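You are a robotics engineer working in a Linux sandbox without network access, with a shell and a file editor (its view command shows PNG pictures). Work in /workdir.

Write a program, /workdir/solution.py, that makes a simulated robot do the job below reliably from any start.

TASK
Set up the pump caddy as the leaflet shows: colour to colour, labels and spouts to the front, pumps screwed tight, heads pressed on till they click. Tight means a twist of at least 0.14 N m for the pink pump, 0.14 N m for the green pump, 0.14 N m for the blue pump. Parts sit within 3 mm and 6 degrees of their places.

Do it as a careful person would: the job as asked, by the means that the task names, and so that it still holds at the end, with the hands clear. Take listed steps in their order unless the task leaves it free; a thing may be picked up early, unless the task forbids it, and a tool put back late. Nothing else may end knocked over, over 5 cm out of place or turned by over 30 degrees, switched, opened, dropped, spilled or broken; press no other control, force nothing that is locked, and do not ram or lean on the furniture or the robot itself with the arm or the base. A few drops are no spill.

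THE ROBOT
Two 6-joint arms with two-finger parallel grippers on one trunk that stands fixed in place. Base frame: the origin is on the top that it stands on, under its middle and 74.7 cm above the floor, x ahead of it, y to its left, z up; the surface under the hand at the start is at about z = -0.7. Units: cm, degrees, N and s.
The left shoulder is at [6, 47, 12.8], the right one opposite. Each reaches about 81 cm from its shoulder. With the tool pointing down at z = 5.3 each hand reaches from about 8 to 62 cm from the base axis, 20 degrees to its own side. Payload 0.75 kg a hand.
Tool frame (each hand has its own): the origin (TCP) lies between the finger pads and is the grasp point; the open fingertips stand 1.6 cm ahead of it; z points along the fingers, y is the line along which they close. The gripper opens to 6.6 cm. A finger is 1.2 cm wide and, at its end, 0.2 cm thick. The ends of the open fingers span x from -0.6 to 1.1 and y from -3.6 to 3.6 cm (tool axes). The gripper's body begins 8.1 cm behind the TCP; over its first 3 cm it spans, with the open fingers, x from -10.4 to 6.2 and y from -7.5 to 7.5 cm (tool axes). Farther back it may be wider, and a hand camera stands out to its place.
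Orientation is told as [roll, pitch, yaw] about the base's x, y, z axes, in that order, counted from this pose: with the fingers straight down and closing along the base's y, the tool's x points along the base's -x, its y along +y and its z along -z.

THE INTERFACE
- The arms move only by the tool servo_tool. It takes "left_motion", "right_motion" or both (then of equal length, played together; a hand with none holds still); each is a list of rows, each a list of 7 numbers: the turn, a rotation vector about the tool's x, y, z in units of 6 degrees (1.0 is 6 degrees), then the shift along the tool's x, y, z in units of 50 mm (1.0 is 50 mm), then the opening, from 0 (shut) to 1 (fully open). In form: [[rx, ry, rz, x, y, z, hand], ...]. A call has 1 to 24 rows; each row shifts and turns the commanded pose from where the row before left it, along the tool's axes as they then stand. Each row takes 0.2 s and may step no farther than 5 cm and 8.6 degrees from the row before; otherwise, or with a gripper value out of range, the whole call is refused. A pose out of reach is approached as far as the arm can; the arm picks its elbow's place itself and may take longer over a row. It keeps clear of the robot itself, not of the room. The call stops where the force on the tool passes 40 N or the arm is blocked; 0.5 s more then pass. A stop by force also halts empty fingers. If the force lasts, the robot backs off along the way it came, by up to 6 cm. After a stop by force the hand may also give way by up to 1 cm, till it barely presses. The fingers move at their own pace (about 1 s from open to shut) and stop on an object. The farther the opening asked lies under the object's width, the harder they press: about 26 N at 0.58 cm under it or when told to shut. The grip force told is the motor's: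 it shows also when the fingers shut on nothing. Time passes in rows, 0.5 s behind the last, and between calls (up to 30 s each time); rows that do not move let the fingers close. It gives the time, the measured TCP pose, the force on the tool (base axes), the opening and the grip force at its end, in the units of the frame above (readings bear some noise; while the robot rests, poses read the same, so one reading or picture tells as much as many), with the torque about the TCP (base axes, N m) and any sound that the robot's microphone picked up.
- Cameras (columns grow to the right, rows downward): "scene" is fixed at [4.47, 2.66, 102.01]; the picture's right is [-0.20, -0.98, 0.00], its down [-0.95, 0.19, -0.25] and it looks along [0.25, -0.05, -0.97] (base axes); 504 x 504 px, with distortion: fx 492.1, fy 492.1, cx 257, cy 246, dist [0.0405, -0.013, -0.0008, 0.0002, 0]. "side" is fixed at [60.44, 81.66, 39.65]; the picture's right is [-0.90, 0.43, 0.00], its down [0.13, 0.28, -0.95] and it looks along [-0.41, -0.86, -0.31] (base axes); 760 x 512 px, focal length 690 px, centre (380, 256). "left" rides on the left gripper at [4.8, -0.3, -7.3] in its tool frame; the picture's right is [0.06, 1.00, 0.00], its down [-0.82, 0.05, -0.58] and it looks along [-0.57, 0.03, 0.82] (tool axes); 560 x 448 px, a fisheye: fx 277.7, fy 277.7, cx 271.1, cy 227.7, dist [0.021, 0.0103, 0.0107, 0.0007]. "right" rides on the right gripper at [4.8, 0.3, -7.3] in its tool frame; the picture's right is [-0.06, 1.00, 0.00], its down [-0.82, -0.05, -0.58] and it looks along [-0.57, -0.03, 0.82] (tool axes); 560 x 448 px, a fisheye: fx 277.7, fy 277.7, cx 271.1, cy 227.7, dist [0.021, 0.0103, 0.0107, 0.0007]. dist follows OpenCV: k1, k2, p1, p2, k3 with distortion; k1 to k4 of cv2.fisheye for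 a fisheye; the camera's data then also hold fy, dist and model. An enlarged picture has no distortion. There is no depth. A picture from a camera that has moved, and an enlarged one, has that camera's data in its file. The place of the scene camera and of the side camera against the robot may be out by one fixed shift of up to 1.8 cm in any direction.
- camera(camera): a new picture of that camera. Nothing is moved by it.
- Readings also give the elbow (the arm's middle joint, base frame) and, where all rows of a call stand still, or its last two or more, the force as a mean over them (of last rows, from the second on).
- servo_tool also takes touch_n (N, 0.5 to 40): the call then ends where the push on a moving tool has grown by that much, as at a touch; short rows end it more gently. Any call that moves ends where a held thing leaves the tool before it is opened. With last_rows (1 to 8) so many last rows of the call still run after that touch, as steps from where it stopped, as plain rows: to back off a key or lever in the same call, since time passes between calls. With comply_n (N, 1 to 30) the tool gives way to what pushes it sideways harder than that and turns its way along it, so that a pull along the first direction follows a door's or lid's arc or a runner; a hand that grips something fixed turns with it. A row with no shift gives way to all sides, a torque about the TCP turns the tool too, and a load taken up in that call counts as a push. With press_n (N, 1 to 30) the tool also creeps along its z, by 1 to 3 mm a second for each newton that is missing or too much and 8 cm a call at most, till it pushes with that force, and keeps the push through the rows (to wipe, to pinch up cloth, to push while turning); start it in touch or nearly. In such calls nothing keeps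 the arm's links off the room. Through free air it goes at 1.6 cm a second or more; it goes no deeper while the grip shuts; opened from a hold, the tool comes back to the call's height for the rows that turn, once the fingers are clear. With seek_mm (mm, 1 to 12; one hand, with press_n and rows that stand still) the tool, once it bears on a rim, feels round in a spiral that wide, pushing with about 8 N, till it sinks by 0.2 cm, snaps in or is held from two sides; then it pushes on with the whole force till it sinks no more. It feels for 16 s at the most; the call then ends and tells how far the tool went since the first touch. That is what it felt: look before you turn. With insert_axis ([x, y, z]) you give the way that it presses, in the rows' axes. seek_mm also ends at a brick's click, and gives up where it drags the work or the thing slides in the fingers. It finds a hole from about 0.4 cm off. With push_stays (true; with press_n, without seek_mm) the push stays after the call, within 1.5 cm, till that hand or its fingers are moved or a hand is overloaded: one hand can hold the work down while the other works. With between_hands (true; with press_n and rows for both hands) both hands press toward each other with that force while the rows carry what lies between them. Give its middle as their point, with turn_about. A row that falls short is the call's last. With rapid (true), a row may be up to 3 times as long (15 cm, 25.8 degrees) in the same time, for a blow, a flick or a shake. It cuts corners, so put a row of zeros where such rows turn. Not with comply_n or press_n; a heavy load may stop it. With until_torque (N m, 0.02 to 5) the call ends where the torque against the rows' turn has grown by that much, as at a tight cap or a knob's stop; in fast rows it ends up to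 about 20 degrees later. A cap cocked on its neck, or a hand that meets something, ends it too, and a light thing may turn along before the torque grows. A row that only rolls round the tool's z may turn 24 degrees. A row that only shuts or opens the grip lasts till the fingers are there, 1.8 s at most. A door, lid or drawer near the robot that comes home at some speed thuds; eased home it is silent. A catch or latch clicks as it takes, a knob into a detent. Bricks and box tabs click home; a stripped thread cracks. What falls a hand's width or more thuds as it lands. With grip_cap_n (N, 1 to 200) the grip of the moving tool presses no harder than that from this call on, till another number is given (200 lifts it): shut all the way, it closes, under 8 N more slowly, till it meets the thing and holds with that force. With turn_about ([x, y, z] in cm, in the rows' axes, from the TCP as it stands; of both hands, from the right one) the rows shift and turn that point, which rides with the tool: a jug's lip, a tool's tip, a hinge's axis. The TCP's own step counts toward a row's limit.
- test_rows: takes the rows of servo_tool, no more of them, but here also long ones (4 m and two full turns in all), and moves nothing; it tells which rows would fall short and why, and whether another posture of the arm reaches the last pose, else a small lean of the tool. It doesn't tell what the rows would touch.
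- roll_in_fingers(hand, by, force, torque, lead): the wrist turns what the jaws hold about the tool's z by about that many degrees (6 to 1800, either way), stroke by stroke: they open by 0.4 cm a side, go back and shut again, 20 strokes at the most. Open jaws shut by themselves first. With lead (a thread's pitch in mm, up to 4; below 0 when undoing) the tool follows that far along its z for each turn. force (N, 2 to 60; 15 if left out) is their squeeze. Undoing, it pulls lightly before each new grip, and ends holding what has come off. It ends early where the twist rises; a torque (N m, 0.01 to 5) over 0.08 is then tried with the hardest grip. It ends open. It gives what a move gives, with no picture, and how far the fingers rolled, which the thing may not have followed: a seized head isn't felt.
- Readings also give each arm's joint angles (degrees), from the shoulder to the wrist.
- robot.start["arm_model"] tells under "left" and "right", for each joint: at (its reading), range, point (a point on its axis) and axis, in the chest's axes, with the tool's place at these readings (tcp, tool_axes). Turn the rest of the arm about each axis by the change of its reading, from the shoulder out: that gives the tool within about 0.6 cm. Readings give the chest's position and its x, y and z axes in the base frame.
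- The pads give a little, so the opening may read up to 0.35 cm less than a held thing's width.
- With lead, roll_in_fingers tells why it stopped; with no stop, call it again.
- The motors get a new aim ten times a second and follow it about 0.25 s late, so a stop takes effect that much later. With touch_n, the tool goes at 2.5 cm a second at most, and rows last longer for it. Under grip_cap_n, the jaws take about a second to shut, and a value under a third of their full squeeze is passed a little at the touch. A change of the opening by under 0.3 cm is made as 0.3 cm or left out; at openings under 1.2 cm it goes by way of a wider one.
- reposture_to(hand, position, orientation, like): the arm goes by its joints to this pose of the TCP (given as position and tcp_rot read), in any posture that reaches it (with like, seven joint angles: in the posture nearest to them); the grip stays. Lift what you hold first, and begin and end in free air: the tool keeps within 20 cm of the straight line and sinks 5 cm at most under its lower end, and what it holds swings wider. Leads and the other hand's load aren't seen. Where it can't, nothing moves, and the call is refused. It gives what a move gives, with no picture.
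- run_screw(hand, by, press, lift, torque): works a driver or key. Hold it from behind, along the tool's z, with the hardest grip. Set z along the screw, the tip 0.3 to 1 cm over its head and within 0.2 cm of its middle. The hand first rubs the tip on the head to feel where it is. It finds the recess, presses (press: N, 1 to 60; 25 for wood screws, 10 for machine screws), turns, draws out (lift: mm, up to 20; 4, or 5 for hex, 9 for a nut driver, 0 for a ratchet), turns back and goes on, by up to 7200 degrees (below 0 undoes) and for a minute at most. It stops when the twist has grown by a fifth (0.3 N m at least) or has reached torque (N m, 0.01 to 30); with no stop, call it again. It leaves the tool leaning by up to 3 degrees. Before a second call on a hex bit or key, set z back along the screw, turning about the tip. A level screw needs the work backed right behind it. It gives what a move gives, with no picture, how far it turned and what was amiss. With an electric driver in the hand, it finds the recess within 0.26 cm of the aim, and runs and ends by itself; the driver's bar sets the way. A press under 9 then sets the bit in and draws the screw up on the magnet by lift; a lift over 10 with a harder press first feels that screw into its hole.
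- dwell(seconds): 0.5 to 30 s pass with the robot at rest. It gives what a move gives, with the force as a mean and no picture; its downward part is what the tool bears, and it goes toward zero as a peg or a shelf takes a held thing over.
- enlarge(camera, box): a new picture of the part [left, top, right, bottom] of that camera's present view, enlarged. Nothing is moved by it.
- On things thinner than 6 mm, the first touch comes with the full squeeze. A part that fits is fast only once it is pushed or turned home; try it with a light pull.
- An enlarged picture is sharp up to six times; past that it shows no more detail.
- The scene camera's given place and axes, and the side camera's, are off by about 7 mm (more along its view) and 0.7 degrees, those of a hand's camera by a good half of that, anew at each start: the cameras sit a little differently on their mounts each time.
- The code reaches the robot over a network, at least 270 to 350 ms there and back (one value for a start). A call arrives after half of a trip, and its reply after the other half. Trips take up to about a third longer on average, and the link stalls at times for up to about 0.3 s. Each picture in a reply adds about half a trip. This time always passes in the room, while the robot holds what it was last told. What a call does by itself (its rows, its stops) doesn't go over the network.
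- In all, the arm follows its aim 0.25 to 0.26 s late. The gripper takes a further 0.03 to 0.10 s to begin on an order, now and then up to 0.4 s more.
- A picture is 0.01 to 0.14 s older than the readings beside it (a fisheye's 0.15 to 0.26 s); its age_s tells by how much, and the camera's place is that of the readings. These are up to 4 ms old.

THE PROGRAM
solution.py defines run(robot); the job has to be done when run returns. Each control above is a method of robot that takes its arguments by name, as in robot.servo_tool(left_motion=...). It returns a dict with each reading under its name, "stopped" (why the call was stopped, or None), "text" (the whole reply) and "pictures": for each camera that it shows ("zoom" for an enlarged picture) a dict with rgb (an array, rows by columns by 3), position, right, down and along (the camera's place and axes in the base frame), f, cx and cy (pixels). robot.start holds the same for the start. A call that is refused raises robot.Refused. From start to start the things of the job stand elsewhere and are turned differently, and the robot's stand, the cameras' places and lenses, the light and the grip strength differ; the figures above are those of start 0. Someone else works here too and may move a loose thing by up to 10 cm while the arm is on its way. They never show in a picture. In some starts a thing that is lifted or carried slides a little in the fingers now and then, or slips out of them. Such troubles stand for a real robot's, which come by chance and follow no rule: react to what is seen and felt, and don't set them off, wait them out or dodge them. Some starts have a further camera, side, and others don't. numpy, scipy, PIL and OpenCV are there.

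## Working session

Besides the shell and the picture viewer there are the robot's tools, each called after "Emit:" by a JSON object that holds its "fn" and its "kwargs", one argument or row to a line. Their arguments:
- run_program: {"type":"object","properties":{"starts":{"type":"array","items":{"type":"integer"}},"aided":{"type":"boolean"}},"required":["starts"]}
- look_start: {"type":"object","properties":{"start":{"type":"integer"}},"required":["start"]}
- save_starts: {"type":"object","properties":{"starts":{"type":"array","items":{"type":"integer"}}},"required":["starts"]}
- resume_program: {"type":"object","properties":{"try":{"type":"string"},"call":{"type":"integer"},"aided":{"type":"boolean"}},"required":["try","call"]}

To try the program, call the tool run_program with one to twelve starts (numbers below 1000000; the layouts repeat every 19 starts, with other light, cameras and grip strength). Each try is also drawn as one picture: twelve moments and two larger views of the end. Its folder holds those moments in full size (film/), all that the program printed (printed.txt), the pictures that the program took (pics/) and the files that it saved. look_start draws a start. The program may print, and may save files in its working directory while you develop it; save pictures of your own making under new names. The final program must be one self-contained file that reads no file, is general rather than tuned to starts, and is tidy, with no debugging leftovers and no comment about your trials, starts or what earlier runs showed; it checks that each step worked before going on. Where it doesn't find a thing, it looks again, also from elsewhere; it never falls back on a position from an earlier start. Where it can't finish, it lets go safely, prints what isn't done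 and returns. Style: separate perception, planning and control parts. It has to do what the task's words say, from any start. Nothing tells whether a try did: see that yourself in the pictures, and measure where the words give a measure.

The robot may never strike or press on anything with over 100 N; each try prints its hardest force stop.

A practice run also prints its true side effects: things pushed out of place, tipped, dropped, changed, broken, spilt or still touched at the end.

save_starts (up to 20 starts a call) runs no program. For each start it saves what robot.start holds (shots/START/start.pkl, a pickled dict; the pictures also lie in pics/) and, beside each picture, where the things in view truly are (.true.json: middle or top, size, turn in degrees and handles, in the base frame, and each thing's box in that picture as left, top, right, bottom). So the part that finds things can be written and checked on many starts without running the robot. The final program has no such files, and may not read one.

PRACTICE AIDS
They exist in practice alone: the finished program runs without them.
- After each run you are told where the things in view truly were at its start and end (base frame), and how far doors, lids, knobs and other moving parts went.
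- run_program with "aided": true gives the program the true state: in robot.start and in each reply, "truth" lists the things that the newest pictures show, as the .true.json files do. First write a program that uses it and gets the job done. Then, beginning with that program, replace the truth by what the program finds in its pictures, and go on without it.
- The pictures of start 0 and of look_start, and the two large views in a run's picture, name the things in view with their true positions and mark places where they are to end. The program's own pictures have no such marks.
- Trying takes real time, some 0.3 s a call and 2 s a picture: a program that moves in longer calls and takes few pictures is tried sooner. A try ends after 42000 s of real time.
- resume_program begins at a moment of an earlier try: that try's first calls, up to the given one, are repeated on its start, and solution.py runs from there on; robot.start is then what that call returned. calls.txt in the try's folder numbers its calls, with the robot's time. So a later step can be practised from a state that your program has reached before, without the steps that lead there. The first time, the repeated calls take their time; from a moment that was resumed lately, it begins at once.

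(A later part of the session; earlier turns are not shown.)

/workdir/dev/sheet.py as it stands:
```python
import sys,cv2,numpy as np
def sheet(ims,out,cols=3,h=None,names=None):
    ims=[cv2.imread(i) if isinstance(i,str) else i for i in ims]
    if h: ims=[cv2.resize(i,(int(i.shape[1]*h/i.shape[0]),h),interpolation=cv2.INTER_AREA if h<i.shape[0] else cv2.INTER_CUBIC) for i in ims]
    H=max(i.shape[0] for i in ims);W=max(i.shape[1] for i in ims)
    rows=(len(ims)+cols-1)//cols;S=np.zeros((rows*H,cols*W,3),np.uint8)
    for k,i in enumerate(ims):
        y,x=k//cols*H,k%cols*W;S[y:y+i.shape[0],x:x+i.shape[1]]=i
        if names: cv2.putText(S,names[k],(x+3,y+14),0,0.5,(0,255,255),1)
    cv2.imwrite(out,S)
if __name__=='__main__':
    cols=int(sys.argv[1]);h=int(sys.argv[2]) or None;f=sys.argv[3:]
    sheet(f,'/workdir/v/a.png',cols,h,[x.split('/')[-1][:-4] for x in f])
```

```bash
cd /workdir && ls runs/027_start413/film; for n in 401 405 413 402; do ls runs/027_start$n/film | tail -2; done; cat dev/kv.py; python3 dev/sheet.py 4 400 $(for n in 401 405 413 402; do ls -d runs/027_start$n/film/* | tail -2; done)
```

```text
00_0s.png
01_12s.png
02_36s.png
03_55s.png
04_87s.png
05_106s.png
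06_134s.png
07_159s.png
08_193s.png
09_232s.png
10_289s.png
11_329s.png
10_461s.png
11_562s.png
10_205s.png
11_229s.png
10_289s.png
11_329s.png
10_648s.png
11_742s.png
# usage: kv.py RUN cols height crop(0/1) call[,call..]|name  -> v/a.png
from dv import *
def load(run):
    d=glob.glob(f'/workdir/runs/{run}*')[0]
    return sum((pickle.load(open(f,'rb')) for f in sorted(glob.glob(d+'/log*.pkl'))),[]),pickle.load(open(d+'/kept.pkl','rb'))
def pic(L,e):
    data=list(L[e['call']][2]['pictures'].values())[0]; p=Picture(data,e['white']); p.pose=e['pose']; return p
def overlay(L,es,k=2,crop=False,marks=True):
    p=pic(L,es[-1]); im=cv2.resize(bgr(p),None,fx=k,fy=k,interpolation=cv2.INTER_CUBIC)
    for e in es if marks else ():
        for x,y,m,s in e['marks']: cv2.circle(im,(int((x+.5)*k*16-8),int((y+.5)*k*16-8)),8*k,(0,255,0) if abs(m)<1.3 and s>.25 else (0,0,255) if s>.25 else (255,0,255),-1,cv2.LINE_AA,4)
    m=es[-1]['marks']
    if crop and len(m):
        c=(m[:,:2].min(0)+m[:,:2].max(0))/2*k; r=int((np.ptp(m[:,:2],axis=0).max()/2+15)*k); x,y=c.astype(int)
        im=cv2.copyMakeBorder(im,r,r,r,r,0)[y:y+2*r,x:x+2*r]
    return im
if __name__=='__main__':
    run,cols,h,crop,sel=sys.argv[1:6]; L,K=load(run)
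    if sel[0].isdigit(): calls=[int(c) for c in sel.split(',')]
    else: calls=sorted({e['call'] for e in K if sel in e['things'][0][0]})
    ims=[]
    for c in calls:
        es=[e for e in K if e['call']==c]
        ims.append(overlay(L,es,3 if int(crop) else 2,int(crop)) if es else np.ascontiguousarray(list(L[c][2]['pictures'].values())[0]['rgb'][...,::-1]))
    sheet(ims,'/workdir/v/a.png',int(cols),int(h),[str(c) for c in calls])
```

View /workdir/v/a.png

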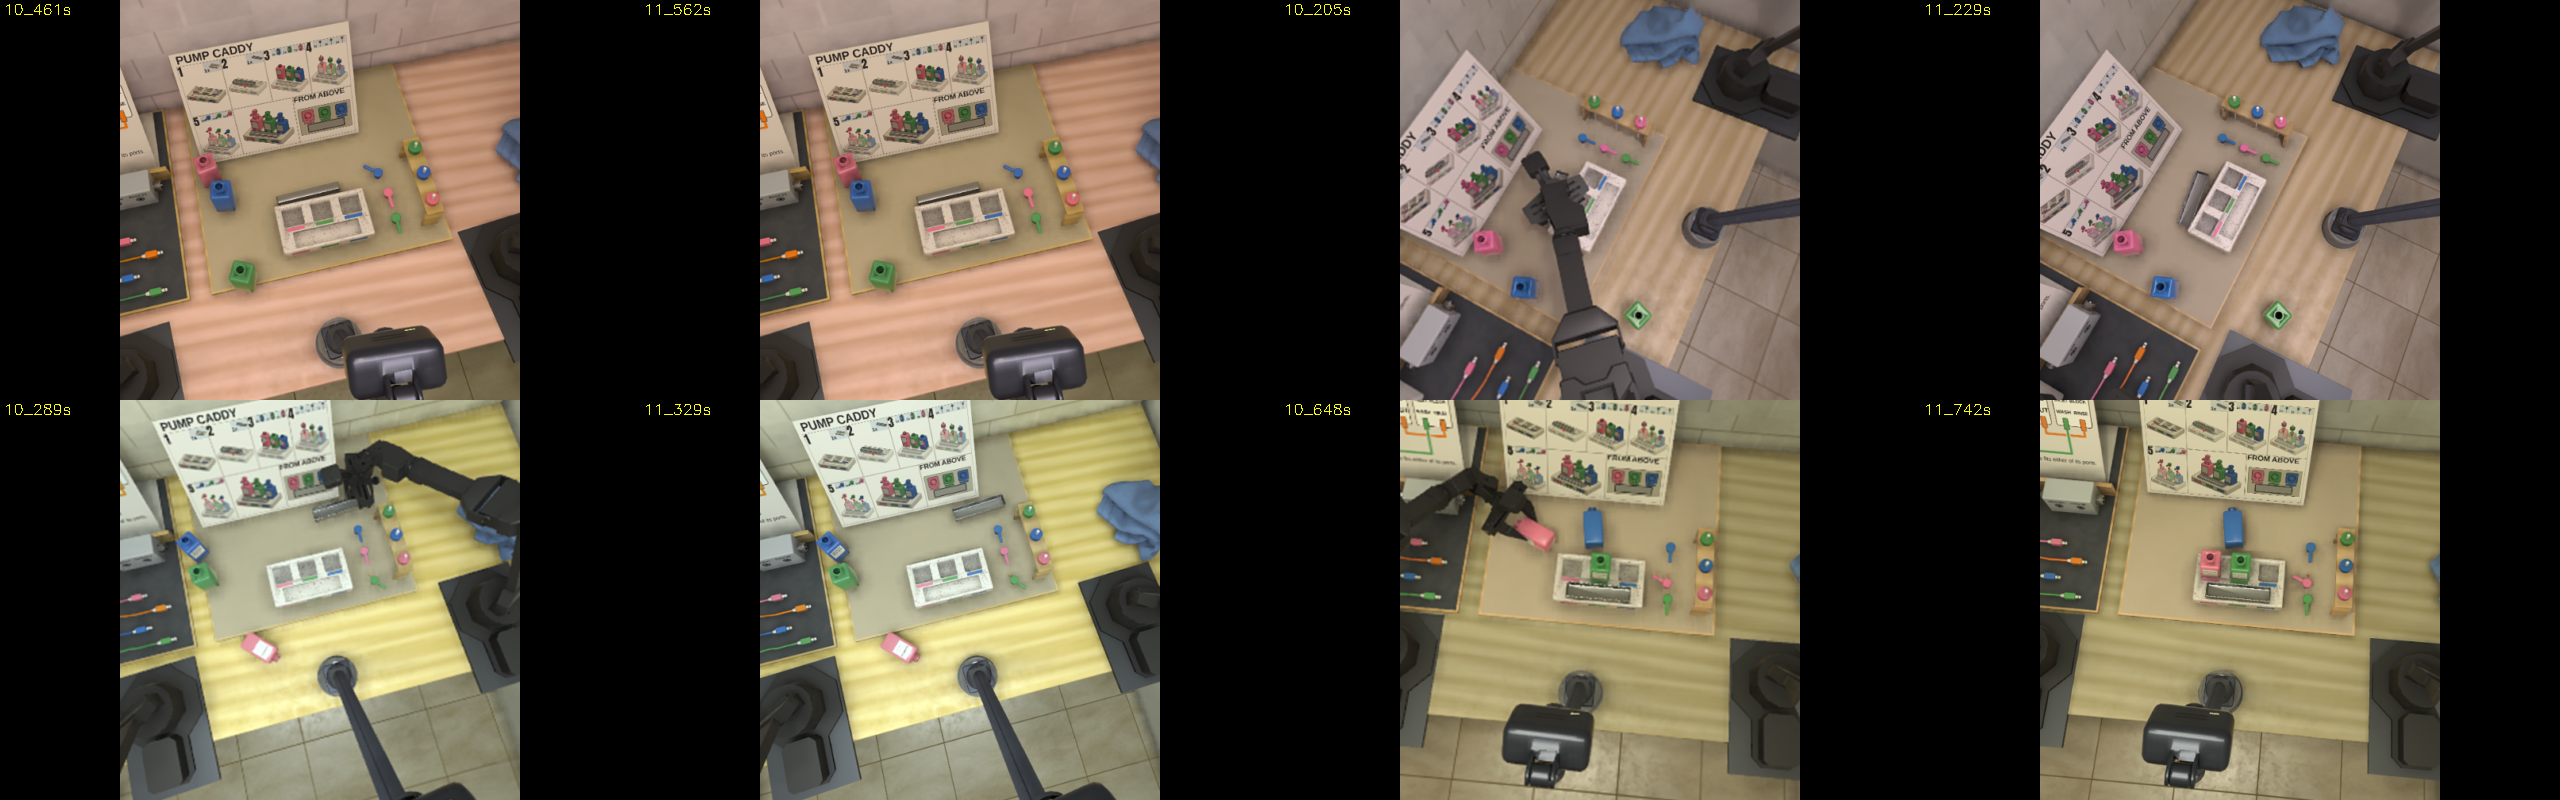

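```bash
cd /workdir && grep -nE "^\[1(0[2-9]|[1-5][0-9]) " runs/027_start413/log.txt | cut -c1-200 | head -70; cd dev && python3 kv.py 027_start413 4 420 1 trough
```

```text
209:[102 201] fix right sup 0.94 n 106 [ 0.05 -0.00  0.01  0.03  0.03  0.14]
210:[102 201] measure trough sup 0.67 n 83 [-0.07 -0.05 -0.02 -0.03 -0.01  0.38] at [14.12 18.90 -0.17]
211:[102 201] measure trough sup 0.67 n 83 [-0.07 -0.05 -0.02 -0.03 -0.01  0.38] at [14.12 18.90 -0.17]
212:[102 201] measure trough sup 0.73 n 91 [ -0.03  -0.09   1.25   2.58 -11.49  -0.57] at [ 14.16  18.85   1.10]
213:[102 201] measure trough sup 0.67 n 82 [-0.14  0.05 -0.14 -0.07 -0.03  0.21] at [14.12 18.89 -0.14]
214:[102 201] measure trough sup 0.67 n 82 [-0.14  0.05 -0.14 -0.07 -0.03  0.20] at [14.12 18.89 -0.14]
215:[102 201] measure trough sup 0.74 n 92 [ -0.10   0.01   1.13   2.59 -11.48  -0.73] at [ 14.16  18.84   1.13]
216:[102 201] measure trough sup 0.00 n 0 [ 0.00  0.00  0.00  0.00  0.00  0.00] at [ 8.36 -3.69  0.00]
217:[102 201] measure trough sup 0.00 n 0 [ 0.00  0.00  0.00  0.00  0.00  0.00] at [ 8.36 -3.69  0.00]
218:[102 201] measure trough sup 0.00 n 0 [ 0.00  0.00  0.00  0.00  0.00  0.00] at [ 8.36 -3.69  0.00]
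219:[102 201] measure trough sup 0.74 n 92 [ -0.03   0.05   1.39  14.29 -12.05   0.55] at [ 14.17  18.75   1.26]
220:[102 201] measure trough sup 0.75 n 94 [ -0.02  -0.28   1.29  -9.58 -12.34  -1.86] at [ 14.16  18.91   1.16]
221:[102 201] measure trough sup 0.75 n 94 [-0.26 -0.16  1.38  1.13  1.43 -0.61] at [ 14.17  18.80   1.26]
222:[102 201] measure trough sup 0.79 n 96 [ 0.23 -0.16 -0.34 -3.48 -8.42  1.61] at [14.17 18.78 -0.47]
223:[102 201] measure trough sup 0.74 n 92 [ 0.14  0.02  0.69 -1.59 -3.98  0.63] at [ 14.16  18.84   1.18]
224:[102 201] measure trough sup 0.00 n 0 [ 0.00  0.00  0.00  0.00  0.00  0.00] at [ 13.75  18.68   2.47]
225:[102 201] measure trough sup 0.87 n 92 [ -0.08   0.68   0.30 -14.99   3.54  -0.57] at [ 14.09  19.07   0.64]
226:[102 201] measure trough sup 0.00 n 0 [ 0.00  0.00  0.00  0.00  0.00  0.00] at [ 13.94  19.70   1.83]
227:[102 201] measure trough sup 0.55 n 62 [ 0.13  0.22  0.37  6.45 -0.55  2.20] at [ 14.18  19.93   0.49]
228:[102 201] measure trough sup 0.00 n 0 [ 0.00  0.00  0.00  0.00  0.00  0.00] at [ 13.92  18.06   1.25]
229:[102 201] measure trough sup 0.73 n 89 [-0.01 -0.03 -0.03 16.97  6.21  2.59] at [14.15 18.53 -0.24]
230:[102 201] measure trough sup 0.00 n 0 [ 0.00  0.00  0.00  0.00  0.00  0.00] at [ 14.02  19.45   1.58]
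231:[102 201] measure trough sup 0.67 n 81 [ 0.04  0.10  0.27 -4.53 10.42  2.14] at [14.14 19.63 -0.42]
232:[102 201] measure trough sup 0.00 n 0 [ 0.00  0.00  0.00  0.00  0.00  0.00] at [ 13.87  18.64   1.09]
233:[102 201] examine trough (array([14.12, 18.90, -0.17]), array([ 0.00, -0.00,  1.00]))
234:[102 201] LEG trough right lean 0 at [ 0.00  0.00  2.00] cost 0.60 True [ 0.00 -3.43  2.60]
235:[104 208] fix right sup 1.00 n 11 [-0.00  0.00  0.01 -0.02  0.06 -0.02]
236:[104 208] measure trough sup 0.67 n 86 [ 0.03 -0.01 -0.09  0.01  0.03 -0.33] at [14.15 18.89 -0.26]
237:[104 208] measure trough sup 0.67 n 86 [ 0.03 -0.01 -0.09  0.01  0.04 -0.33] at [14.15 18.89 -0.26]
238:[104 208] measure trough sup 0.78 n 100 [-0.01 -0.02 -0.46  1.06  3.68 -0.83] at [14.10 18.88 -0.63]
239:[106 210] fix right sup 0.96 n 6 [ 0.00 -0.00  0.01 -0.02  0.03  0.02]
240:[106 210] measure trough sup 0.81 n 104 [-0.47 -0.09 -0.48 -0.04  0.27 -0.13] at [13.68 18.80 -0.74]
241:[106 210] measure trough sup 0.81 n 105 [-0.53 -0.10 -0.52 -0.04  0.17 -0.11] at [13.62 18.79 -0.78]
242:[107 213] push left [ 0.01  0.04  0.06 -0.02  0.09  0.03] F [2.5, 1.8, 4.4] w 5.38
243:[108 214] push left [-0.01  0.07  0.04  0.03  0.04  0.07] F [2.7, 0.9, 3.3] w 5.38
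244:[108 214] settled 0 [-0.01  0.07  0.04  0.03  0.04  0.07]
245:[109 216] gripped trough 3.72 33.2
246:[110 216] measure trough sup 0.79 n 95 [-0.31 -0.01 -0.12 -0.09  0.09  0.65] at [13.34 18.81 -0.84]
247:[110 216] measure trough sup 0.79 n 83 [ 0.60 -0.31  0.14 -0.95  3.75 -0.66] at [14.25 18.51 -0.58]
248:[110 216] fix right sup 0.00 n 0 [ 0.00  0.00  0.00  0.00  0.00  0.00]
249:[112 220] HEARD thud
250:[112 220] DROP trough [ 10.95  16.09  16.61]
251:[113 222] TROUBLE trough the right arm was stopped on its way: dropped
252:[120 232] measure caddy sup 0.86 n 488 [-0.00 -0.00  0.00  0.00  0.00  0.01] at [-0.00 -0.00  0.00]
253:[121 232] measure pink pump sup 0.00 n 0 [ 0.00  0.00  0.00  0.00  0.00  0.00] at [28.91 -0.68  1.56]
254:[121 232] measure pink pump sup 0.00 n 0 [ 0.00  0.00  0.00  0.00  0.00  0.00] at [28.91 -0.68  1.56]
255:[121 232] pink pump cand 0.87 sup 0.00 [28.91 -0.68  1.56] [ 0.00  0.99  0.17]
256:[121 232] measure pink pump sup 0.86 n 91 [-0.04 -0.02  0.05 -0.19 -0.06 -0.46] at [25.53 -2.89  8.50]
257:[121 232] pink pump cand 0.86 sup 0.86 [25.53 -2.89  8.50] [ 0.00 -0.00  1.00]
258:[121 232] measure pink pump sup 0.00 n 0 [ 0.00  0.00  0.00 -0.00  0.00 -0.00] at [28.59 -0.50  1.56]
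259:[121 232] measure pink pump sup 0.00 n 0 [ 0.00  0.00  0.00 -0.00 -0.00  0.00] at [28.59 -0.50  1.56]
260:[121 232] pink pump cand 0.69 sup 0.00 [28.59 -0.50  1.56] [-0.00  0.99  0.17]
261:[122 232] measure trough sup 0.97 n 156 [-0.05 -0.27  0.08  0.35 -0.02 -1.16] at [ 13.74  18.82   0.08]
262:[122 232] trough cand 0.78 sup 0.97 [ 13.74  18.82   0.08] [ 0.00  0.01  1.00]
263:[122 232] measure trough sup 0.98 n 157 [-0.36 -0.39  0.05  0.37 -0.05  1.33] at [ 13.75  18.84   0.05]
264:[122 232] trough cand 0.83 sup 0.98 [ 13.75  18.84   0.05] [ 0.00  0.01  1.00]
265:[125 240] fix right sup 0.96 n 54 [ 0.07  0.02  0.00  0.08  0.06  0.03]
266:[125 240] measure trough sup 0.88 n 98 [ 0.00  0.13 -0.24 -0.35 -0.01  0.17] at [13.76 18.98 -0.19]
267:[125 240] examine trough (array([13.76, 18.98, -0.19]), array([ 0.00,  0.00,  1.00]))
268:[125 240] LEG trough right lean -15 at [-2.50  0.00  2.00] cost 0.45 True [ 0.00 -3.43  2.60]
269:[127 244] fix right sup 0.83 n 9 [-0.01  0.00  0.01 -0.05  0.08 -0.05]
270:[127 244] measure trough sup 0.74 n 111 [ 0.25  0.04  0.08  0.01 -0.04 -0.03] at [14.01 19.02 -0.11]
271:[127 244] measure trough sup 0.74 n 111 [ 0.25  0.04  0.08  0.01 -0.04 -0.03] at [14.01 19.02 -0.11]
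272:[127 244] measure trough sup 0.76 n 114 [ 0.09 -0.02 -0.33  0.10  2.79 -0.50] at [13.85 18.96 -0.53]
273:[129 246] fix right sup 0.79 n 6 [-0.00  0.00  0.00  0.00  0.01 -0.03]
274:[129 246] measure trough sup 0.81 n 129 [ 0.00 -0.00  0.02  0.01 -0.19  0.02] at [14.01 19.02 -0.09]
275:[129 246] measure trough sup 0.79 n 127 [ 0.01 -0.00  0.02  0.01 -0.21  0.03] at [14.01 19.02 -0.09]
276:[130 249] push left [-0.09  0.01  0.10 -0.03 -0.01 -0.14] F [3.0, 2.8, 3.9] w 5.38
277:[131 251] push left [-0.03  0.05  0.01  0.14  0.13  0.12] F [-4.3, -2.7, 1.9] w 5.38
278:[131 251] settled 0 [-0.03  0.05  0.01  0.14  0.13  0.12]
```

```bash
cd /workdir && cd dev && python3 kv.py 027_start413 3 480 0 201,210,216,240,246,285 && grep -E "^\[(13[0-9]|14[0-9]|15[0-6]|[5-9][0-9]) " ../runs/027_start413/log.txt | grep -vE "sup 0.00|pump|head|bottle" | cut -c1-150 | head -70
```

```text
Traceback (most recent call last):
  File "/workdir/dev/kv.py", line 24, in <module>
    ims.append(overlay(L,es,3 if int(crop) else 2,int(crop)) if es else np.ascontiguousarray(list(L[c][2]['pictures'].values())[0]['rgb'][...,::-1]))
                                                                                                  ~^^^
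IndexError: list index out of range
```

```bash
cd /workdir && cd dev && python3 kv.py 027_start413 3 480 0 201,208,210,240,244,246 && grep -E "^\[(13[0-9]|14[0-9]|15[0-6]|[5-9][0-9]) " ../runs/027_start413/log.txt | grep -vE "sup 0.00|pump|head|bottle" | cut -c1-150 | head -70
```

```text
Traceback (most recent call last):
  File "/workdir/dev/kv.py", line 24, in <module>
    ims.append(overlay(L,es,3 if int(crop) else 2,int(crop)) if es else np.ascontiguousarray(list(L[c][2]['pictures'].values())[0]['rgb'][...,::-1]))
                                                                                                  ~^^^
IndexError: list index out of range
```

```bash
cd /workdir && ls -la runs/027_start413/ | head; ls runs/027_start413/pics | wc -l;  ls runs/027_start413/pics | tail -40 | tr '\n' ' '; grep -E "^\[(13[0-9]|14[0-9]|15[0-6]|[5-9][0-9]) " runs/027_start413/log.txt | grep -vE "sup 0.00|pump|head|bottle" | cut -c1-150 | head -90
```

```text
total 56112
drwxr-xr-x   4 agent agent     4096 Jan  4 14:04 .
drwxr-xr-x 136 agent agent     4096 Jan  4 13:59 ..
-rw-r--r--   1 agent agent     3735 Jan  1  1970 calls.txt
drwxr-xr-x   2 agent agent     4096 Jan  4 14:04 film
-rw-r--r--   1 agent agent  1116723 Jan  1  1970 film.png
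-rw-r--r--   1 agent agent   876570 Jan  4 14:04 kept.pkl
-rw-r--r--   1 agent agent    30997 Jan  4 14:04 log.txt
-rw-r--r--   1 agent agent 30082506 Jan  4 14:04 log00.pkl
-rw-r--r--   1 agent agent 25171630 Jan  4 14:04 log01.pkl
144
133_right.json 133_right.png 143_scene.json 143_scene.png 144_zoom.json 144_zoom.png 145_zoom.json 145_zoom.png 146_zoom.json 146_zoom.png 149_right.json 149_right.png 151_right.json 151_right.png 154_right.json 154_right.png 163_right.json 163_right.png 165_right.json 165_right.png 176_right.json 176_right.png 178_right.json 178_right.png 182_right.json 182_right.png 190_scene.json 190_scene.png 191_zoom.json 191_zoom.png 192_zoom.json 192_zoom.png 193_zoom.json 193_zoom.png 196_right.json 196_right.png 198_right.json 198_right.png 200_right.json 200_right.png [51 106] measure caddy sup 0.86 n 491 [ 0.00 -0.00  0.00  0.00  0.00  0.01] at [ 0.00 -0.00  0.00]
[52 106] LEG trough right lean 0 at [-2.50  0.00  2.00] cost 0.13 True [ 0.00 -3.43  2.60]
[55 115] fix right sup 0.95 n 17 [ 0.11 -0.01  0.02 -0.10  0.00  0.10]
[55 115] measure trough sup 0.18 n 29 [ 0.13 -0.04  0.00 -0.01 -0.01  0.82] at [  6.68  19.26   0.04]
[55 115] measure trough sup 0.16 n 25 [ -0.18   0.50  -0.03  -0.01  -0.02 -13.59] at [  6.37  19.81   0.01]
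[55 115] measure trough sup 0.36 n 58 [ 0.17 -0.67 -0.13  1.53  4.20 -1.03] at [ 6.72 18.64 -0.09]
[55 115] TROUBLE trough the trough is not where it was
[61 125] measure caddy sup 0.86 n 490 [ 0.00 -0.00  0.00  0.00  0.00  0.01] at [ 0.00 -0.00  0.00]
[63 125] measure trough sup 0.98 n 157 [-0.09 -0.45  0.07  0.38 -0.03 -3.51] at [ 14.08  18.79   0.07]
[63 125] trough cand 0.79 sup 0.98 [ 14.08  18.79   0.07] [ 0.00  0.01  1.00]
[63 125] measure trough sup 0.98 n 157 [-0.22 -0.41  0.07  0.38 -0.05  2.49] at [ 14.08  18.79   0.07]
[63 125] trough cand 0.83 sup 0.98 [ 14.08  18.79   0.07] [ 0.00  0.01  1.00]
[66 134] fix right sup 0.91 n 115 [ 0.23 -0.08  0.00 -0.12  0.05  0.24]
[66 134] measure trough sup 0.69 n 83 [ 0.02  0.14 -0.19 -0.10 -0.05  0.26] at [14.10 18.93 -0.12]
[66 134] measure trough sup 0.69 n 83 [ 0.02  0.14 -0.19 -0.10 -0.05  0.26] at [14.10 18.93 -0.12]
[66 134] measure trough sup 0.72 n 88 [  0.05   0.07   0.97   2.07 -10.77  -0.84] at [ 14.13  18.86   1.04]
[66 134] measure trough sup 0.69 n 83 [-0.12  0.05 -0.14 -0.08 -0.03  0.26] at [14.10 18.92 -0.14]
[66 134] measure trough sup 0.69 n 83 [-0.12  0.05 -0.14 -0.08 -0.03  0.26] at [14.10 18.92 -0.14]
[66 134] measure trough sup 0.72 n 88 [ -0.09  -0.00   1.03   2.47 -10.73  -0.80] at [ 14.13  18.86   1.03]
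[66 134] measure trough sup 0.75 n 92 [  0.06  -0.01   0.99  -7.39 -11.25  -1.82] at [ 14.13  19.02   1.09]
[66 134] measure trough sup 0.74 n 91 [  0.05   0.23   1.11  14.18 -11.36   0.29] at [ 14.15  18.77   1.20]
[66 134] measure trough sup 0.75 n 90 [ 0.30  0.03 -0.54 -3.84 -8.86  1.54] at [14.14 18.80 -0.44]
[66 134] measure trough sup 0.75 n 92 [-0.17  0.02  1.17  1.22  1.68 -0.84] at [ 14.15  18.82   1.27]
[66 134] measure trough sup 0.68 n 83 [ 0.11  0.07  0.76 -2.43 -2.90  0.48] at [ 14.13  19.34   0.99]
[66 134] measure trough sup 0.50 n 55 [ 0.10  0.47  0.10 -0.19 -1.90 -1.08] at [ 14.09  18.79   0.93]
[66 134] measure trough sup 0.69 n 82 [ -0.04   0.09   0.28 -12.76   4.17   0.43] at [ 14.08  19.90   0.24]
[66 134] measure trough sup 0.54 n 60 [-0.02  0.23  0.26  7.13 -1.12  2.67] at [ 14.09  19.92   0.93]
[66 134] measure trough sup 0.72 n 88 [ 0.01 -0.00  1.03  2.04 -2.91  1.81] at [ 14.13  18.86   1.04]
[66 134] examine trough (array([14.10, 18.93, -0.12]), array([ 0.00,  0.00,  1.00]))
[66 134] LEG trough right lean 15 at [-2.50  0.00  2.00] cost 0.50 True [ 0.00 -3.43  2.60]
[68 140] fix right sup 0.96 n 7 [ 0.01 -0.01  0.01 -0.04  0.04  0.05]
[68 140] measure trough sup 0.74 n 119 [-0.09 -0.06 -0.03 -0.03  0.02 -0.44] at [14.01 18.87 -0.16]
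[68 140] measure trough sup 0.74 n 118 [-0.09 -0.06 -0.03 -0.03  0.00 -0.43] at [14.01 18.87 -0.16]
[68 140] measure trough sup 0.68 n 109 [-0.04 -0.09 -0.09 -0.82  1.18 -0.59] at [14.05 18.84 -0.21]
[70 142] fix right sup 0.93 n 4 [ 0.01 -0.01  0.01 -0.03  0.04  0.04]
[70 142] measure trough sup 0.73 n 117 [-0.04  0.02 -0.02 -0.01  0.13  0.01] at [13.98 18.89 -0.18]
[70 142] measure trough sup 0.72 n 115 [-0.04  0.02 -0.02 -0.01  0.12  0.02] at [13.98 18.89 -0.18]
[70 142] measure trough sup 0.72 n 116 [ 0.13 -0.02 -0.21 -0.82  4.18 -0.44] at [14.14 18.85 -0.37]
[71 145] push left [ 0.06  0.17 -0.01  0.07  0.06 -0.24] F [2.2, 2.9, 3.2] w 5.41
[72 147] push left [ 0.10  0.12  0.00  0.12  0.06 -0.21] F [2.1, 2.6, 4.0] w 5.41
[73 148] settled 1 [ 0.03  0.06 -0.02 -0.07  0.22 -0.05]
[74 150] gripped trough 0.0 23.5
[74 150] TROUBLE trough the fingers did not close on the trough
[80 159] measure caddy sup 0.86 n 491 [ 0.00 -0.00  0.00  0.00  0.00  0.01] at [ 0.00 -0.00  0.00]
[84 168] fix right sup 0.99 n 96 [ 0.09 -0.01  0.02 -0.02  0.04  0.16]
[84 168] measure trough sup 0.70 n 87 [ 0.15  0.01  0.02 -0.03 -0.03  0.39] at [14.12 18.90 -0.15]
[84 168] measure trough sup 0.70 n 87 [ 0.15  0.01  0.02 -0.03 -0.02  0.39] at [14.12 18.90 -0.15]
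[84 168] measure trough sup 0.69 n 88 [  0.13  -0.04   1.11   1.87 -10.63  -0.54] at [ 14.11  18.85   0.94]
[84 168] measure trough sup 0.68 n 85 [ 0.09  0.05 -0.13 -0.08 -0.05  0.19] at [14.12 18.88 -0.13]
[84 168] measure trough sup 0.68 n 85 [ 0.09  0.06 -0.13 -0.08 -0.04  0.19] at [14.12 18.88 -0.13]
[84 168] measure trough sup 0.71 n 90 [  0.08   0.01   0.99   2.02 -10.96  -0.74] at [ 14.11  18.84   0.99]
[84 168] measure trough sup 0.72 n 92 [  0.14   0.12   1.42  14.41 -12.42   0.62] at [ 14.13  18.76   1.27]
[84 168] measure trough sup 0.75 n 96 [  0.16  -0.23   1.33  -9.88 -12.69  -1.98] at [ 14.13  18.90   1.18]
[84 168] measure trough sup 0.74 n 95 [-0.08 -0.10  1.48  1.06  0.62 -0.69] at [ 14.13  18.79   1.33]
[84 168] measure trough sup 0.78 n 97 [ 0.47 -0.17 -0.31 -5.27 -7.77  1.96] at [14.20 18.71 -0.45]
[84 168] measure trough sup 0.75 n 95 [ 0.09  0.02  0.68 -1.94 -4.42  0.52] at [ 14.12  18.83   1.18]
[84 168] measure trough sup 0.71 n 90 [ 0.05 -0.14  0.80 -5.29 -3.39  0.11] at [ 14.12  18.96   0.99]
[84 168] measure trough sup 0.50 n 57 [ 0.06  0.63  0.10  1.78 -0.23 -0.07] at [ 14.11  18.90   0.44]
[84 168] measure trough sup 0.54 n 61 [-0.04  0.14  0.19 10.70 -2.13  3.41] at [ 14.12  19.81   0.86]
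[84 168] measure trough sup 0.65 n 77 [ 0.22  0.33  0.08 -0.77 -0.36  1.71] at [ 14.13  19.93   0.57]
[84 168] examine trough (array([14.12, 18.90, -0.15]), array([ 0.00, -0.00,  1.00]))
[84 168] LEG trough right lean 0 at [-2.50  0.00  2.00] cost 0.51 True [ 0.00 -3.43  2.60]
[86 174] fix right sup 0.95 n 12 [ 0.01  0.00  0.01 -0.03  0.08  0.01]
[86 174] measure trough sup 0.75 n 120 [ 0.05  0.04 -0.01 -0.04  0.16 -0.31] at [14.17 18.93 -0.16]
[86 174] measure trough sup 0.76 n 122 [ 0.05  0.03 -0.01 -0.04  0.19 -0.32] at [14.17 18.93 -0.17]
[86 174] measure trough sup 0.86 n 137 [ 0.04 -0.03 -0.39 -0.75  3.90 -0.71] at [14.16 18.87 -0.54]
[88 176] fix right sup 0.97 n 11 [ 0.01  0.00  0.02 -0.04  0.10  0.01]
[88 176] measure trough sup 0.75 n 120 [ 0.02  0.01  0.01 -0.00  0.03 -0.05] at [14.19 18.95 -0.15]
[88 176] measure trough sup 0.73 n 117 [ 0.02  0.01  0.01 -0.00  0.05 -0.05] at [14.19 18.95 -0.16]
[88 176] measure trough sup 0.86 n 138 [ 0.02 -0.04 -0.34 -0.06  3.38 -0.51] at [14.19 18.90 -0.50]
[89 179] push left [-0.04 -0.14 -0.07  0.11  0.03  0.08] F [0.4, -0.7, 3.3] w 5.36
[90 180] push left [-0.04 -0.16 -0.14  0.11  0.06  0.06] F [1.9, 1.7, 3.3] w 5.36
[91 182] settled 1 [-0.04 -0.07 -0.13  0.34  0.09  0.11]
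[92 184] gripped trough 0.0 25.8
[92 184] TROUBLE trough the fingers did not close on the trough
[98 193] measure caddy sup 0.86 n 490 [ 0.00 -0.00  0.00  0.00  0.00  0.01] at [ 0.00 -0.00  0.00]
[130 249] push left [-0.09  0.01  0.10 -0.03 -0.01 -0.14] F [3.0, 2.8, 3.9] w 5.38
[131 251] push left [-0.03  0.05  0.01  0.14  0.13  0.12] F [-4.3, -2.7, 1.9] w 5.38
[131 251] settled 0 [-0.03  0.05  0.01  0.14  0.13  0.12]
[132 252] gripped trough 0.0 24.9
[132 252] TROUBLE trough the fingers did not close on the trough
[135 257] LEG trough right lean 15 at [-2.50  0.00  2.00] cost 0.90 True [ 0.00 -3.43  2.60]
[137 260] fix right sup 0.96 n 7 [ 0.00 -0.00  0.00 -0.01  0.00  0.03]
[137 260] measure trough sup 0.70 n 112 [-0.30 -0.13 -0.04  0.02  0.07 -0.38] at [13.71 18.89 -0.13]
[137 260] measure trough sup 0.70 n 112 [-0.30 -0.13 -0.04  0.03  0.04 -0.38] at [13.71 18.89 -0.13]
[137 260] measure trough sup 0.69 n 111 [-0.25 -0.11 -0.11  0.74  1.57 -0.56] at [13.76 18.90 -0.21]
[139 262] fix right sup 1.00 n 3 [ 0.00 -0.00  0.00 -0.01  0.01  0.03]
[139 262] measure trough sup 0.70 n 112 [ 0.00 -0.01 -0.03 -0.00  0.12  0.09] at [13.71 18.88 -0.16]
[139 262] measure trough sup 0.70 n 112 [ 0.00 -0.01 -0.03 -0.00  0.12  0.09] at [13.71 18.88 -0.16]
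[139 262] measure trough sup 0.70 n 112 [ 0.20 -0.04 -0.23 -0.30  4.83 -0.50] at [13.91 18.85 -0.36]
```

```bash
cd /workdir/dev && python3 kv.py 027_start413 2 640 0 134,142,174,176; cat ../src/30_vision.py
```

```text
# ======================================================================================
# Perception: pictures
# ======================================================================================

HUE_RANGES = {"pink": (318, 366), "green": (88, 160), "blue": (198, 240)}


def ramp(value, low, high):
    return np.clip((value - low) / (high - low), 0, 1)


class Picture:
    """A white-balanced picture with its lens. `pose` is the camera's: x right, y down, z along the view."""

    def __init__(self, data, white=None):
        self.f = np.array([data["f"], data.get("fy", data["f"])])
        self.centre = np.array([data["cx"], data["cy"]])
        self.fisheye = data.get("model") == "fisheye"
        self.dist = np.asarray(data.get("dist", np.zeros(5)), float)
        self.told = rigid(pose(np.c_[data["right"], data["down"], data["along"]], data["position"]))
        self.pose = self.told
        self.white = self.white_of(data["rgb"]) if white is None else white
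        self.rgb = (data["rgb"] / self.white).astype(np.float32)
        self.size = np.array(self.rgb.shape[1::-1])
        self.hsv = cv2.cvtColor(cv2.GaussianBlur(self.rgb, (0, 0), 0.6), cv2.COLOR_RGB2HSV)
        self.arrived = np.zeros_like(self.rgb[..., 0])  # where something is known to have come into the view
        self.still_bare = np.zeros_like(self.arrived)  # where no part was found before and nothing has changed since
        self._masks = {}

    @staticmethod
    def white_of(rgb):
        pixels = cv2.blur(rgb, (3, 3)).reshape(-1, 3).astype(float)
        darkest = pixels.min(1)
        return np.maximum(np.median(pixels[darkest >= np.percentile(darkest, 96)], axis=0), 1.0)

    def mask(self, colour):
        """How well each pixel fits the colour, from 0 to 1."""
        if colour not in self._masks:
            hue, saturation, value = cv2.split(self.hsv)
            low, high = HUE_RANGES[colour]
            off = abs((hue - (low + high) / 2 + 180) % 360 - 180) - (high - low) / 2
            self._masks[colour] = (ramp(off, 6, -2) * ramp(saturation, 0.14, 0.26)
                                   * ramp(saturation * value, 0.03, 0.06)).astype(np.float32)
        return self._masks[colour]

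    def warmth(self):
        """How much more red than blue each pixel has."""
        red, _, blue = cv2.split(cv2.GaussianBlur(self.rgb, (0, 0), 1.0) + 0.01)
        return np.log(red / blue)

    def greyness(self, board_warmth):
        """How much greyer than the beige work board each pixel is, from 0 to 1."""
        coloured = np.max([self.mask(colour) for colour in COLOURS], axis=0)
        return (ramp(board_warmth - self.warmth, 0.025, 0.07) * (1 - coloured)).astype(np.float32)

    def unlike(self, earlier):
        """How unlike an earlier picture from the same place each pixel is, from 0 to 1."""
        now, then = (np.log(cv2.GaussianBlur(picture.rgb, (0, 0), 0.8) + 0.15) for picture in (self, earlier))
        return ramp(abs(now - then - np.median(now - then, axis=(0, 1))).max(-1), 0.07, 0.17).astype(np.float32)

    def lens(self, local):
        """Pixels of points given in the camera's frame."""
        x, y, z = local[..., 0], local[..., 1], local[..., 2]
        if self.fisheye:
            r = np.maximum(np.hypot(x, y), 1e-9)
            angle = np.arctan2(r, z)
            scale = angle * np.polyval(np.r_[self.dist[3::-1], 1], np.minimum(angle, 1.4) ** 2) / r
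            return np.stack([x * scale, y * scale], -1) * self.f + self.centre
        x, y = x / np.maximum(z, 1e-3), y / np.maximum(z, 1e-3)
        k1, k2, p1, p2, k3 = self.dist
        r2 = np.minimum(x * x + y * y, 1.5)
        scale = 1 + r2 * (k1 + r2 * (k2 + r2 * k3))
        return np.stack([x * scale + 2 * p1 * x * y + p2 * (r2 + 2 * x * x),
                         y * scale + 2 * p2 * x * y + p1 * (r2 + 2 * y * y)], -1) * self.f + self.centre

    def project(self, points):
        return self.lens(apply(inverse(self.pose), points))

    def rays(self, pixels):
        pixels = np.asarray(pixels, float)
        flat = (pixels - self.centre) / self.f
        for _ in range(8):
            r = np.maximum(np.linalg.norm(flat, axis=-1, keepdims=True), 1e-9)
            local = np.concatenate([flat / r * np.sin(r), np.cos(r)] if self.fisheye else [flat, np.ones_like(r)], -1)
            flat = flat + 0.8 * (pixels - self.lens(local)) / self.f
        return unit(local) @ self.pose[:3, :3].T

    def on_level(self, pixels, z):
        """The points at height z that show at these pixels."""
        rays, eye = self.rays(pixels), self.pose[:3, 3]
        return eye + rays * ((z - eye[2]) / np.minimum(rays[..., 2:], -1e-3))

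    def shows(self, pixels, margin=3.0):
        inside = np.all((pixels > margin) & (pixels < self.size - 1 - margin), axis=-1)
        if self.fisheye:
            inside &= np.linalg.norm((pixels - self.centre) / self.f, axis=-1) < 1.06
        return inside

    @staticmethod
    def sample(layer, pixels):
        pixels = np.atleast_2d(pixels).astype(np.float32)
        grid = pixels if pixels.ndim == 3 else pixels[:, None]
        values = cv2.remap(layer, grid, None, cv2.INTER_LINEAR, borderMode=cv2.BORDER_REPLICATE)
        return values if pixels.ndim == 3 else values[:, 0]


# ======================================================================================
# Perception: fitting models to the edges in a picture
# ======================================================================================

def hidden(eye, points, things, own=None, skip=None, colour=None):
    """Which points the things hide from the eye. Solids of `colour` also blot out what lies before them."""
    result, rays = np.zeros(len(points), bool), points - eye
    lengths = np.linalg.norm(rays, axis=1)
    for thing in things:
        local_eye, local_rays = apply(inverse(thing.pose), eye), rays @ thing.pose[:3, :3]
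        for solid in thing.shape.solids:
            if solid is skip and thing is own:
                continue
            to_middle = solid.middle - local_eye
            near = np.linalg.norm(np.cross(local_rays, to_middle), axis=1) < (solid.radius + 0.3) * lengths
            near &= ~result
            if near.any():
                enter, leave = solid.crossing(local_eye, local_rays[near], -0.03 if thing is own else 0.12)
                end = np.inf if colour in COLOURS and solid.edge == colour else 1 - 0.3 / lengths[near]
                result[near] = (enter < leave) & (leave > 0) & (enter < end)
    return result


def expected_edges(picture, thing, things, spacing):
    """Points on the thing's visible edges, about `spacing` pixels apart.

    Gives the points in the thing's frame, the edges' outward normals in the picture, their looks and weights.
    """
    eye = picture.pose[:3, 3]
    local_eye = apply(inverse(thing.pose), eye)
    lines = [(s.outline(local_eye), s, s) for s in thing.shape.solids if s.edge]
    lines += [(m.points, m, None) for m in thing.shape.marks if unit(local_eye - m.middle) @ m.normal > 0.15]
    found = []
    for line, source, solid in lines:
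        line = np.vstack([line, line[:1]])
        corners = picture.project(apply(thing.pose, line))
        run = np.r_[0, np.cumsum(np.minimum(np.linalg.norm(np.diff(corners, axis=0), axis=1), 600) + 1e-6)]
        stops = np.linspace(0, run[-1], int(np.clip(run[-1] / spacing, 12, 160)), endpoint=False) + spacing / 3
        points, before, after = (np.stack([np.interp((stops + d) % run[-1], run, line[:, k]) for k in range(3)], -1)
                                 for d in (0, -1.0, 1.0))
        world = apply(thing.pose, points)
        pixels = picture.project(world)
        along = unit(picture.project(apply(thing.pose, after)) - picture.project(apply(thing.pose, before)))
        normals = along[:, ::-1] * [1, -1]
        inward = picture.project(apply(thing.pose, points + 0.02 * (source.middle - points))) - pixels
        normals *= -source.way * np.sign((normals * inward).sum(1))[:, None]
        keep = picture.shows(pixels, 5)
        if keep.any():
            keep[keep] = ~hidden(eye, world[keep], things, thing, solid, source.edge if solid else None)
        if keep.any():
            found.append((points[keep], normals[keep], source.edge, source.weight))
    return found


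def find_edges(picture, pixels, normals, look, reach):
    """Searches across each expected edge. Gives how far off the edge lies (pixels) and how sure that is."""
    steps = np.arange(-math.ceil(reach) - 3.5, math.ceil(reach) + 3.51, 0.5)
    grid = pixels[:, None] + steps[None, :, None] * normals[:, None]
    side = normals[:, None, ::-1] * [1, -1]
    rgb = sum(picture.sample(picture.rgb, grid + k * side) for k in (-1, 0, 1)) / 3

    def at(profile, offset):
        return profile[:, 6 + offset:profile.shape[1] - 6 + offset]

    def flanks(profile):
        return sum(at(profile, -k) for k in (3, 4, 5, 6)) / 4, sum(at(profile, k) for k in (3, 4, 5, 6)) / 4

    slope = np.linalg.norm(at(rgb, 2) + at(rgb, 1) - at(rgb, -1) - at(rgb, -2), axis=-1) / 2
    inner, outer = flanks(rgb.mean(-1))
    plain = ramp(slope / (inner + outer + 0.1), 0.03, 0.12)
    if picture.fisheye:
        plain *= ramp(outer, 0.15, 0.25)
    if look in COLOURS:
        fits = ramp(np.subtract(*flanks(picture.sample(picture.mask(look), grid))), 0.3, 0.8) * ramp(slope, 0.01, 0.05)
    elif look == "any":
        fits = plain
    else:
        fits = ramp((inner - outer) / (inner + outer + 0.1) * (1 if look == "light" else -1), 0.015, 0.08)
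        if picture.fisheye and look == "light":
            fits *= ramp(inner, 0.2, 0.3)
    if reach < 3 and look != "dark":
        fits = np.maximum(fits, 0.5 * plain)  # gloss and shade can spoil an edge's look
    peak = (slope[:, 1:-1] >= slope[:, :-2]) & (slope[:, 1:-1] > slope[:, 2:])
    places = steps[7:-7]
    merit = peak * (fits * np.sqrt(slope))[:, 1:-1] * np.exp(-0.7 * (places / reach) ** 2)
    rows, best = np.arange(len(pixels)), merit.argmax(1)
    left, middle, right = (slope[rows, best + k] for k in range(3))
    offsets = places[best] + 0.25 * (left - right) / np.minimum(left - 2 * middle + right, -1e-9)
    sure = np.where(merit[rows, best] > 0, fits[rows, best + 1], 0.0)
    return np.where(sure > 0, offsets, 0.0), sure


class Fit:
    """Adjusts the camera's pose and the poses of the uncertain things until their edges lie on the picture's.

    `camera_spread` is the covariance of the camera's pose, None if that is fixed; `riders` move with the
    camera and only hide things.
    Afterwards `poses`, `spreads`, `expected` (how many of a thing's edge points should show), `count` (how many
    were met), `support` (their share) and `met` (which) hold the outcome by the things' names. The camera's
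    spread is under "camera".
    """

    EDGE_NOISE = 1.0  # pixels; generous, since neighbouring samples err alike
    LEAST_REACH = 2.2

    def __init__(self, picture, things, camera_spread=None, riders=(), spacing=5.0):
        self.picture, self.spacing = picture, spacing
        self.riders = [t.at(seen=False) for t in riders]
        self.things = [t.at(t.pose, t.spread, t.seen) for t in things] + self.riders
        self.free = [("camera", picture, camera_spread)] if camera_spread is not None else []
        self.free += [(t.name, t, t.spread) for t in self.things if t.spread is not None]
        self.priors = [owner.pose for _, owner, _ in self.free]
        self.slots = {name: slice(6 * k, 6 * k + 6) for k, (name, _, _) in enumerate(self.free)}
        self.weight = self.prior_weight = np.linalg.inv(block_diag(*[covariance for _, _, covariance in self.free]))
        self.match(self.LEAST_REACH)
        widest = np.clip(2.5 * self.blur(), 4.0, 60.0)
        for reach in np.geomspace(widest, self.LEAST_REACH, 2 + int(math.log(widest / self.LEAST_REACH, 1.7))):
            self.match(reach)
            for share in (0.6, 0.35, 0.25):
                self.adjust(max(share * reach, 0.6))
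        self.report()

    def match(self, reach):
        self.matches = []
        for thing in self.things:
            edges = expected_edges(self.picture, thing, self.things, self.spacing) if thing.seen else []
            for points, normals, look, weight in edges:
                pixels = self.picture.project(apply(thing.pose, points))
                offsets, sure = find_edges(self.picture, pixels, normals, look, reach)
                self.matches.append((thing, points, normals, (pixels * normals).sum(1) + offsets, sure, weight))

    def misses(self, thing, points, normals, targets):
        return targets - (self.picture.project(apply(thing.pose, points)) * normals).sum(1)

    def rates(self, thing, points, normals):
        """How far each edge point moves across its edge for each unknown."""
        world = apply(thing.pose, points)
        stepped = world[None] + np.vstack([np.zeros(3), 1e-3 * np.eye(3)])[:, None]
        across = (self.picture.project(stepped) * normals).sum(-1)
        gradient = (across[1:] - across[0]).T / 1e-3
        J = np.zeros((len(points), len(self.weight)))
        if "camera" in self.slots:
            J[:, self.slots["camera"]] = -np.c_[gradient, np.cross(world - self.picture.pose[:3, 3], gradient)]
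        if thing.name in self.slots:
            J[:, self.slots[thing.name]] = np.c_[gradient, np.cross(world - thing.pose[:3, 3], gradient)]
        return J

    def blur(self):
        """How many pixels the edges may lie from where they are expected."""
        if not self.matches:
            return 0.0
        J = np.vstack([self.rates(*match[:3]) for match in self.matches])
        return math.sqrt((J @ np.linalg.inv(self.prior_weight) * J).sum(1).mean())

    def adjust(self, tolerance):
        weight = self.prior_weight.copy()
        pull = weight @ np.concatenate([twist_between(owner.pose, prior)
                                        for (_, owner, _), prior in zip(self.free, self.priors)])
        for thing, points, normals, targets, sure, trust in self.matches:
            J, miss = self.rates(thing, points, normals), self.misses(thing, points, normals, targets)
            w = sure * trust / (1 + (miss / tolerance) ** 2) ** 2 / max(self.EDGE_NOISE, tolerance) ** 2
            weight += J.T @ (J * w[:, None])
            pull += J.T @ (miss * w)
        step, camera = np.linalg.solve(weight, pull), self.picture.pose
        for name, owner, _ in self.free:
            owner.pose = nudged(owner.pose, step[self.slots[name]])
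        for rider in self.riders:
            rider.pose = self.picture.pose @ inverse(camera) @ rider.pose
        self.weight = weight

    def report(self):
        covariance = np.linalg.inv(self.weight)
        self.spreads = {name: covariance[s, s] for name, s in self.slots.items()}
        self.poses = {t.name: t.pose for t in self.things}
        self.count, self.expected = (dict.fromkeys(self.poses, 0.0) for _ in range(2))
        self.met = dict.fromkeys(self.poses, np.zeros((0, 3)))
        for thing, points, normals, targets, sure, trust in self.matches:
            good = (abs(self.misses(thing, points, normals, targets)) < 1.3) & (sure > 0.25)
            self.met[thing.name] = np.vstack([self.met[thing.name], points[good]])
            self.count[thing.name] += trust * good.sum()
            self.expected[thing.name] += trust * len(good)
        self.support = {name: count / max(self.expected[name], 1.0) for name, count in self.count.items()}Traceback (most recent call last):
  File "/workdir/dev/kv.py", line 24, in <module>
    ims.append(overlay(L,es,3 if int(crop) else 2,int(crop)) if es else np.ascontiguousarray(list(L[c][2]['pictures'].values())[0]['rgb'][...,::-1]))
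                                                                                             ~~~~~~~~~~~~~~~~~~~~~~~~~~~~~~~~~~^^^
IndexError: list index out of range
```

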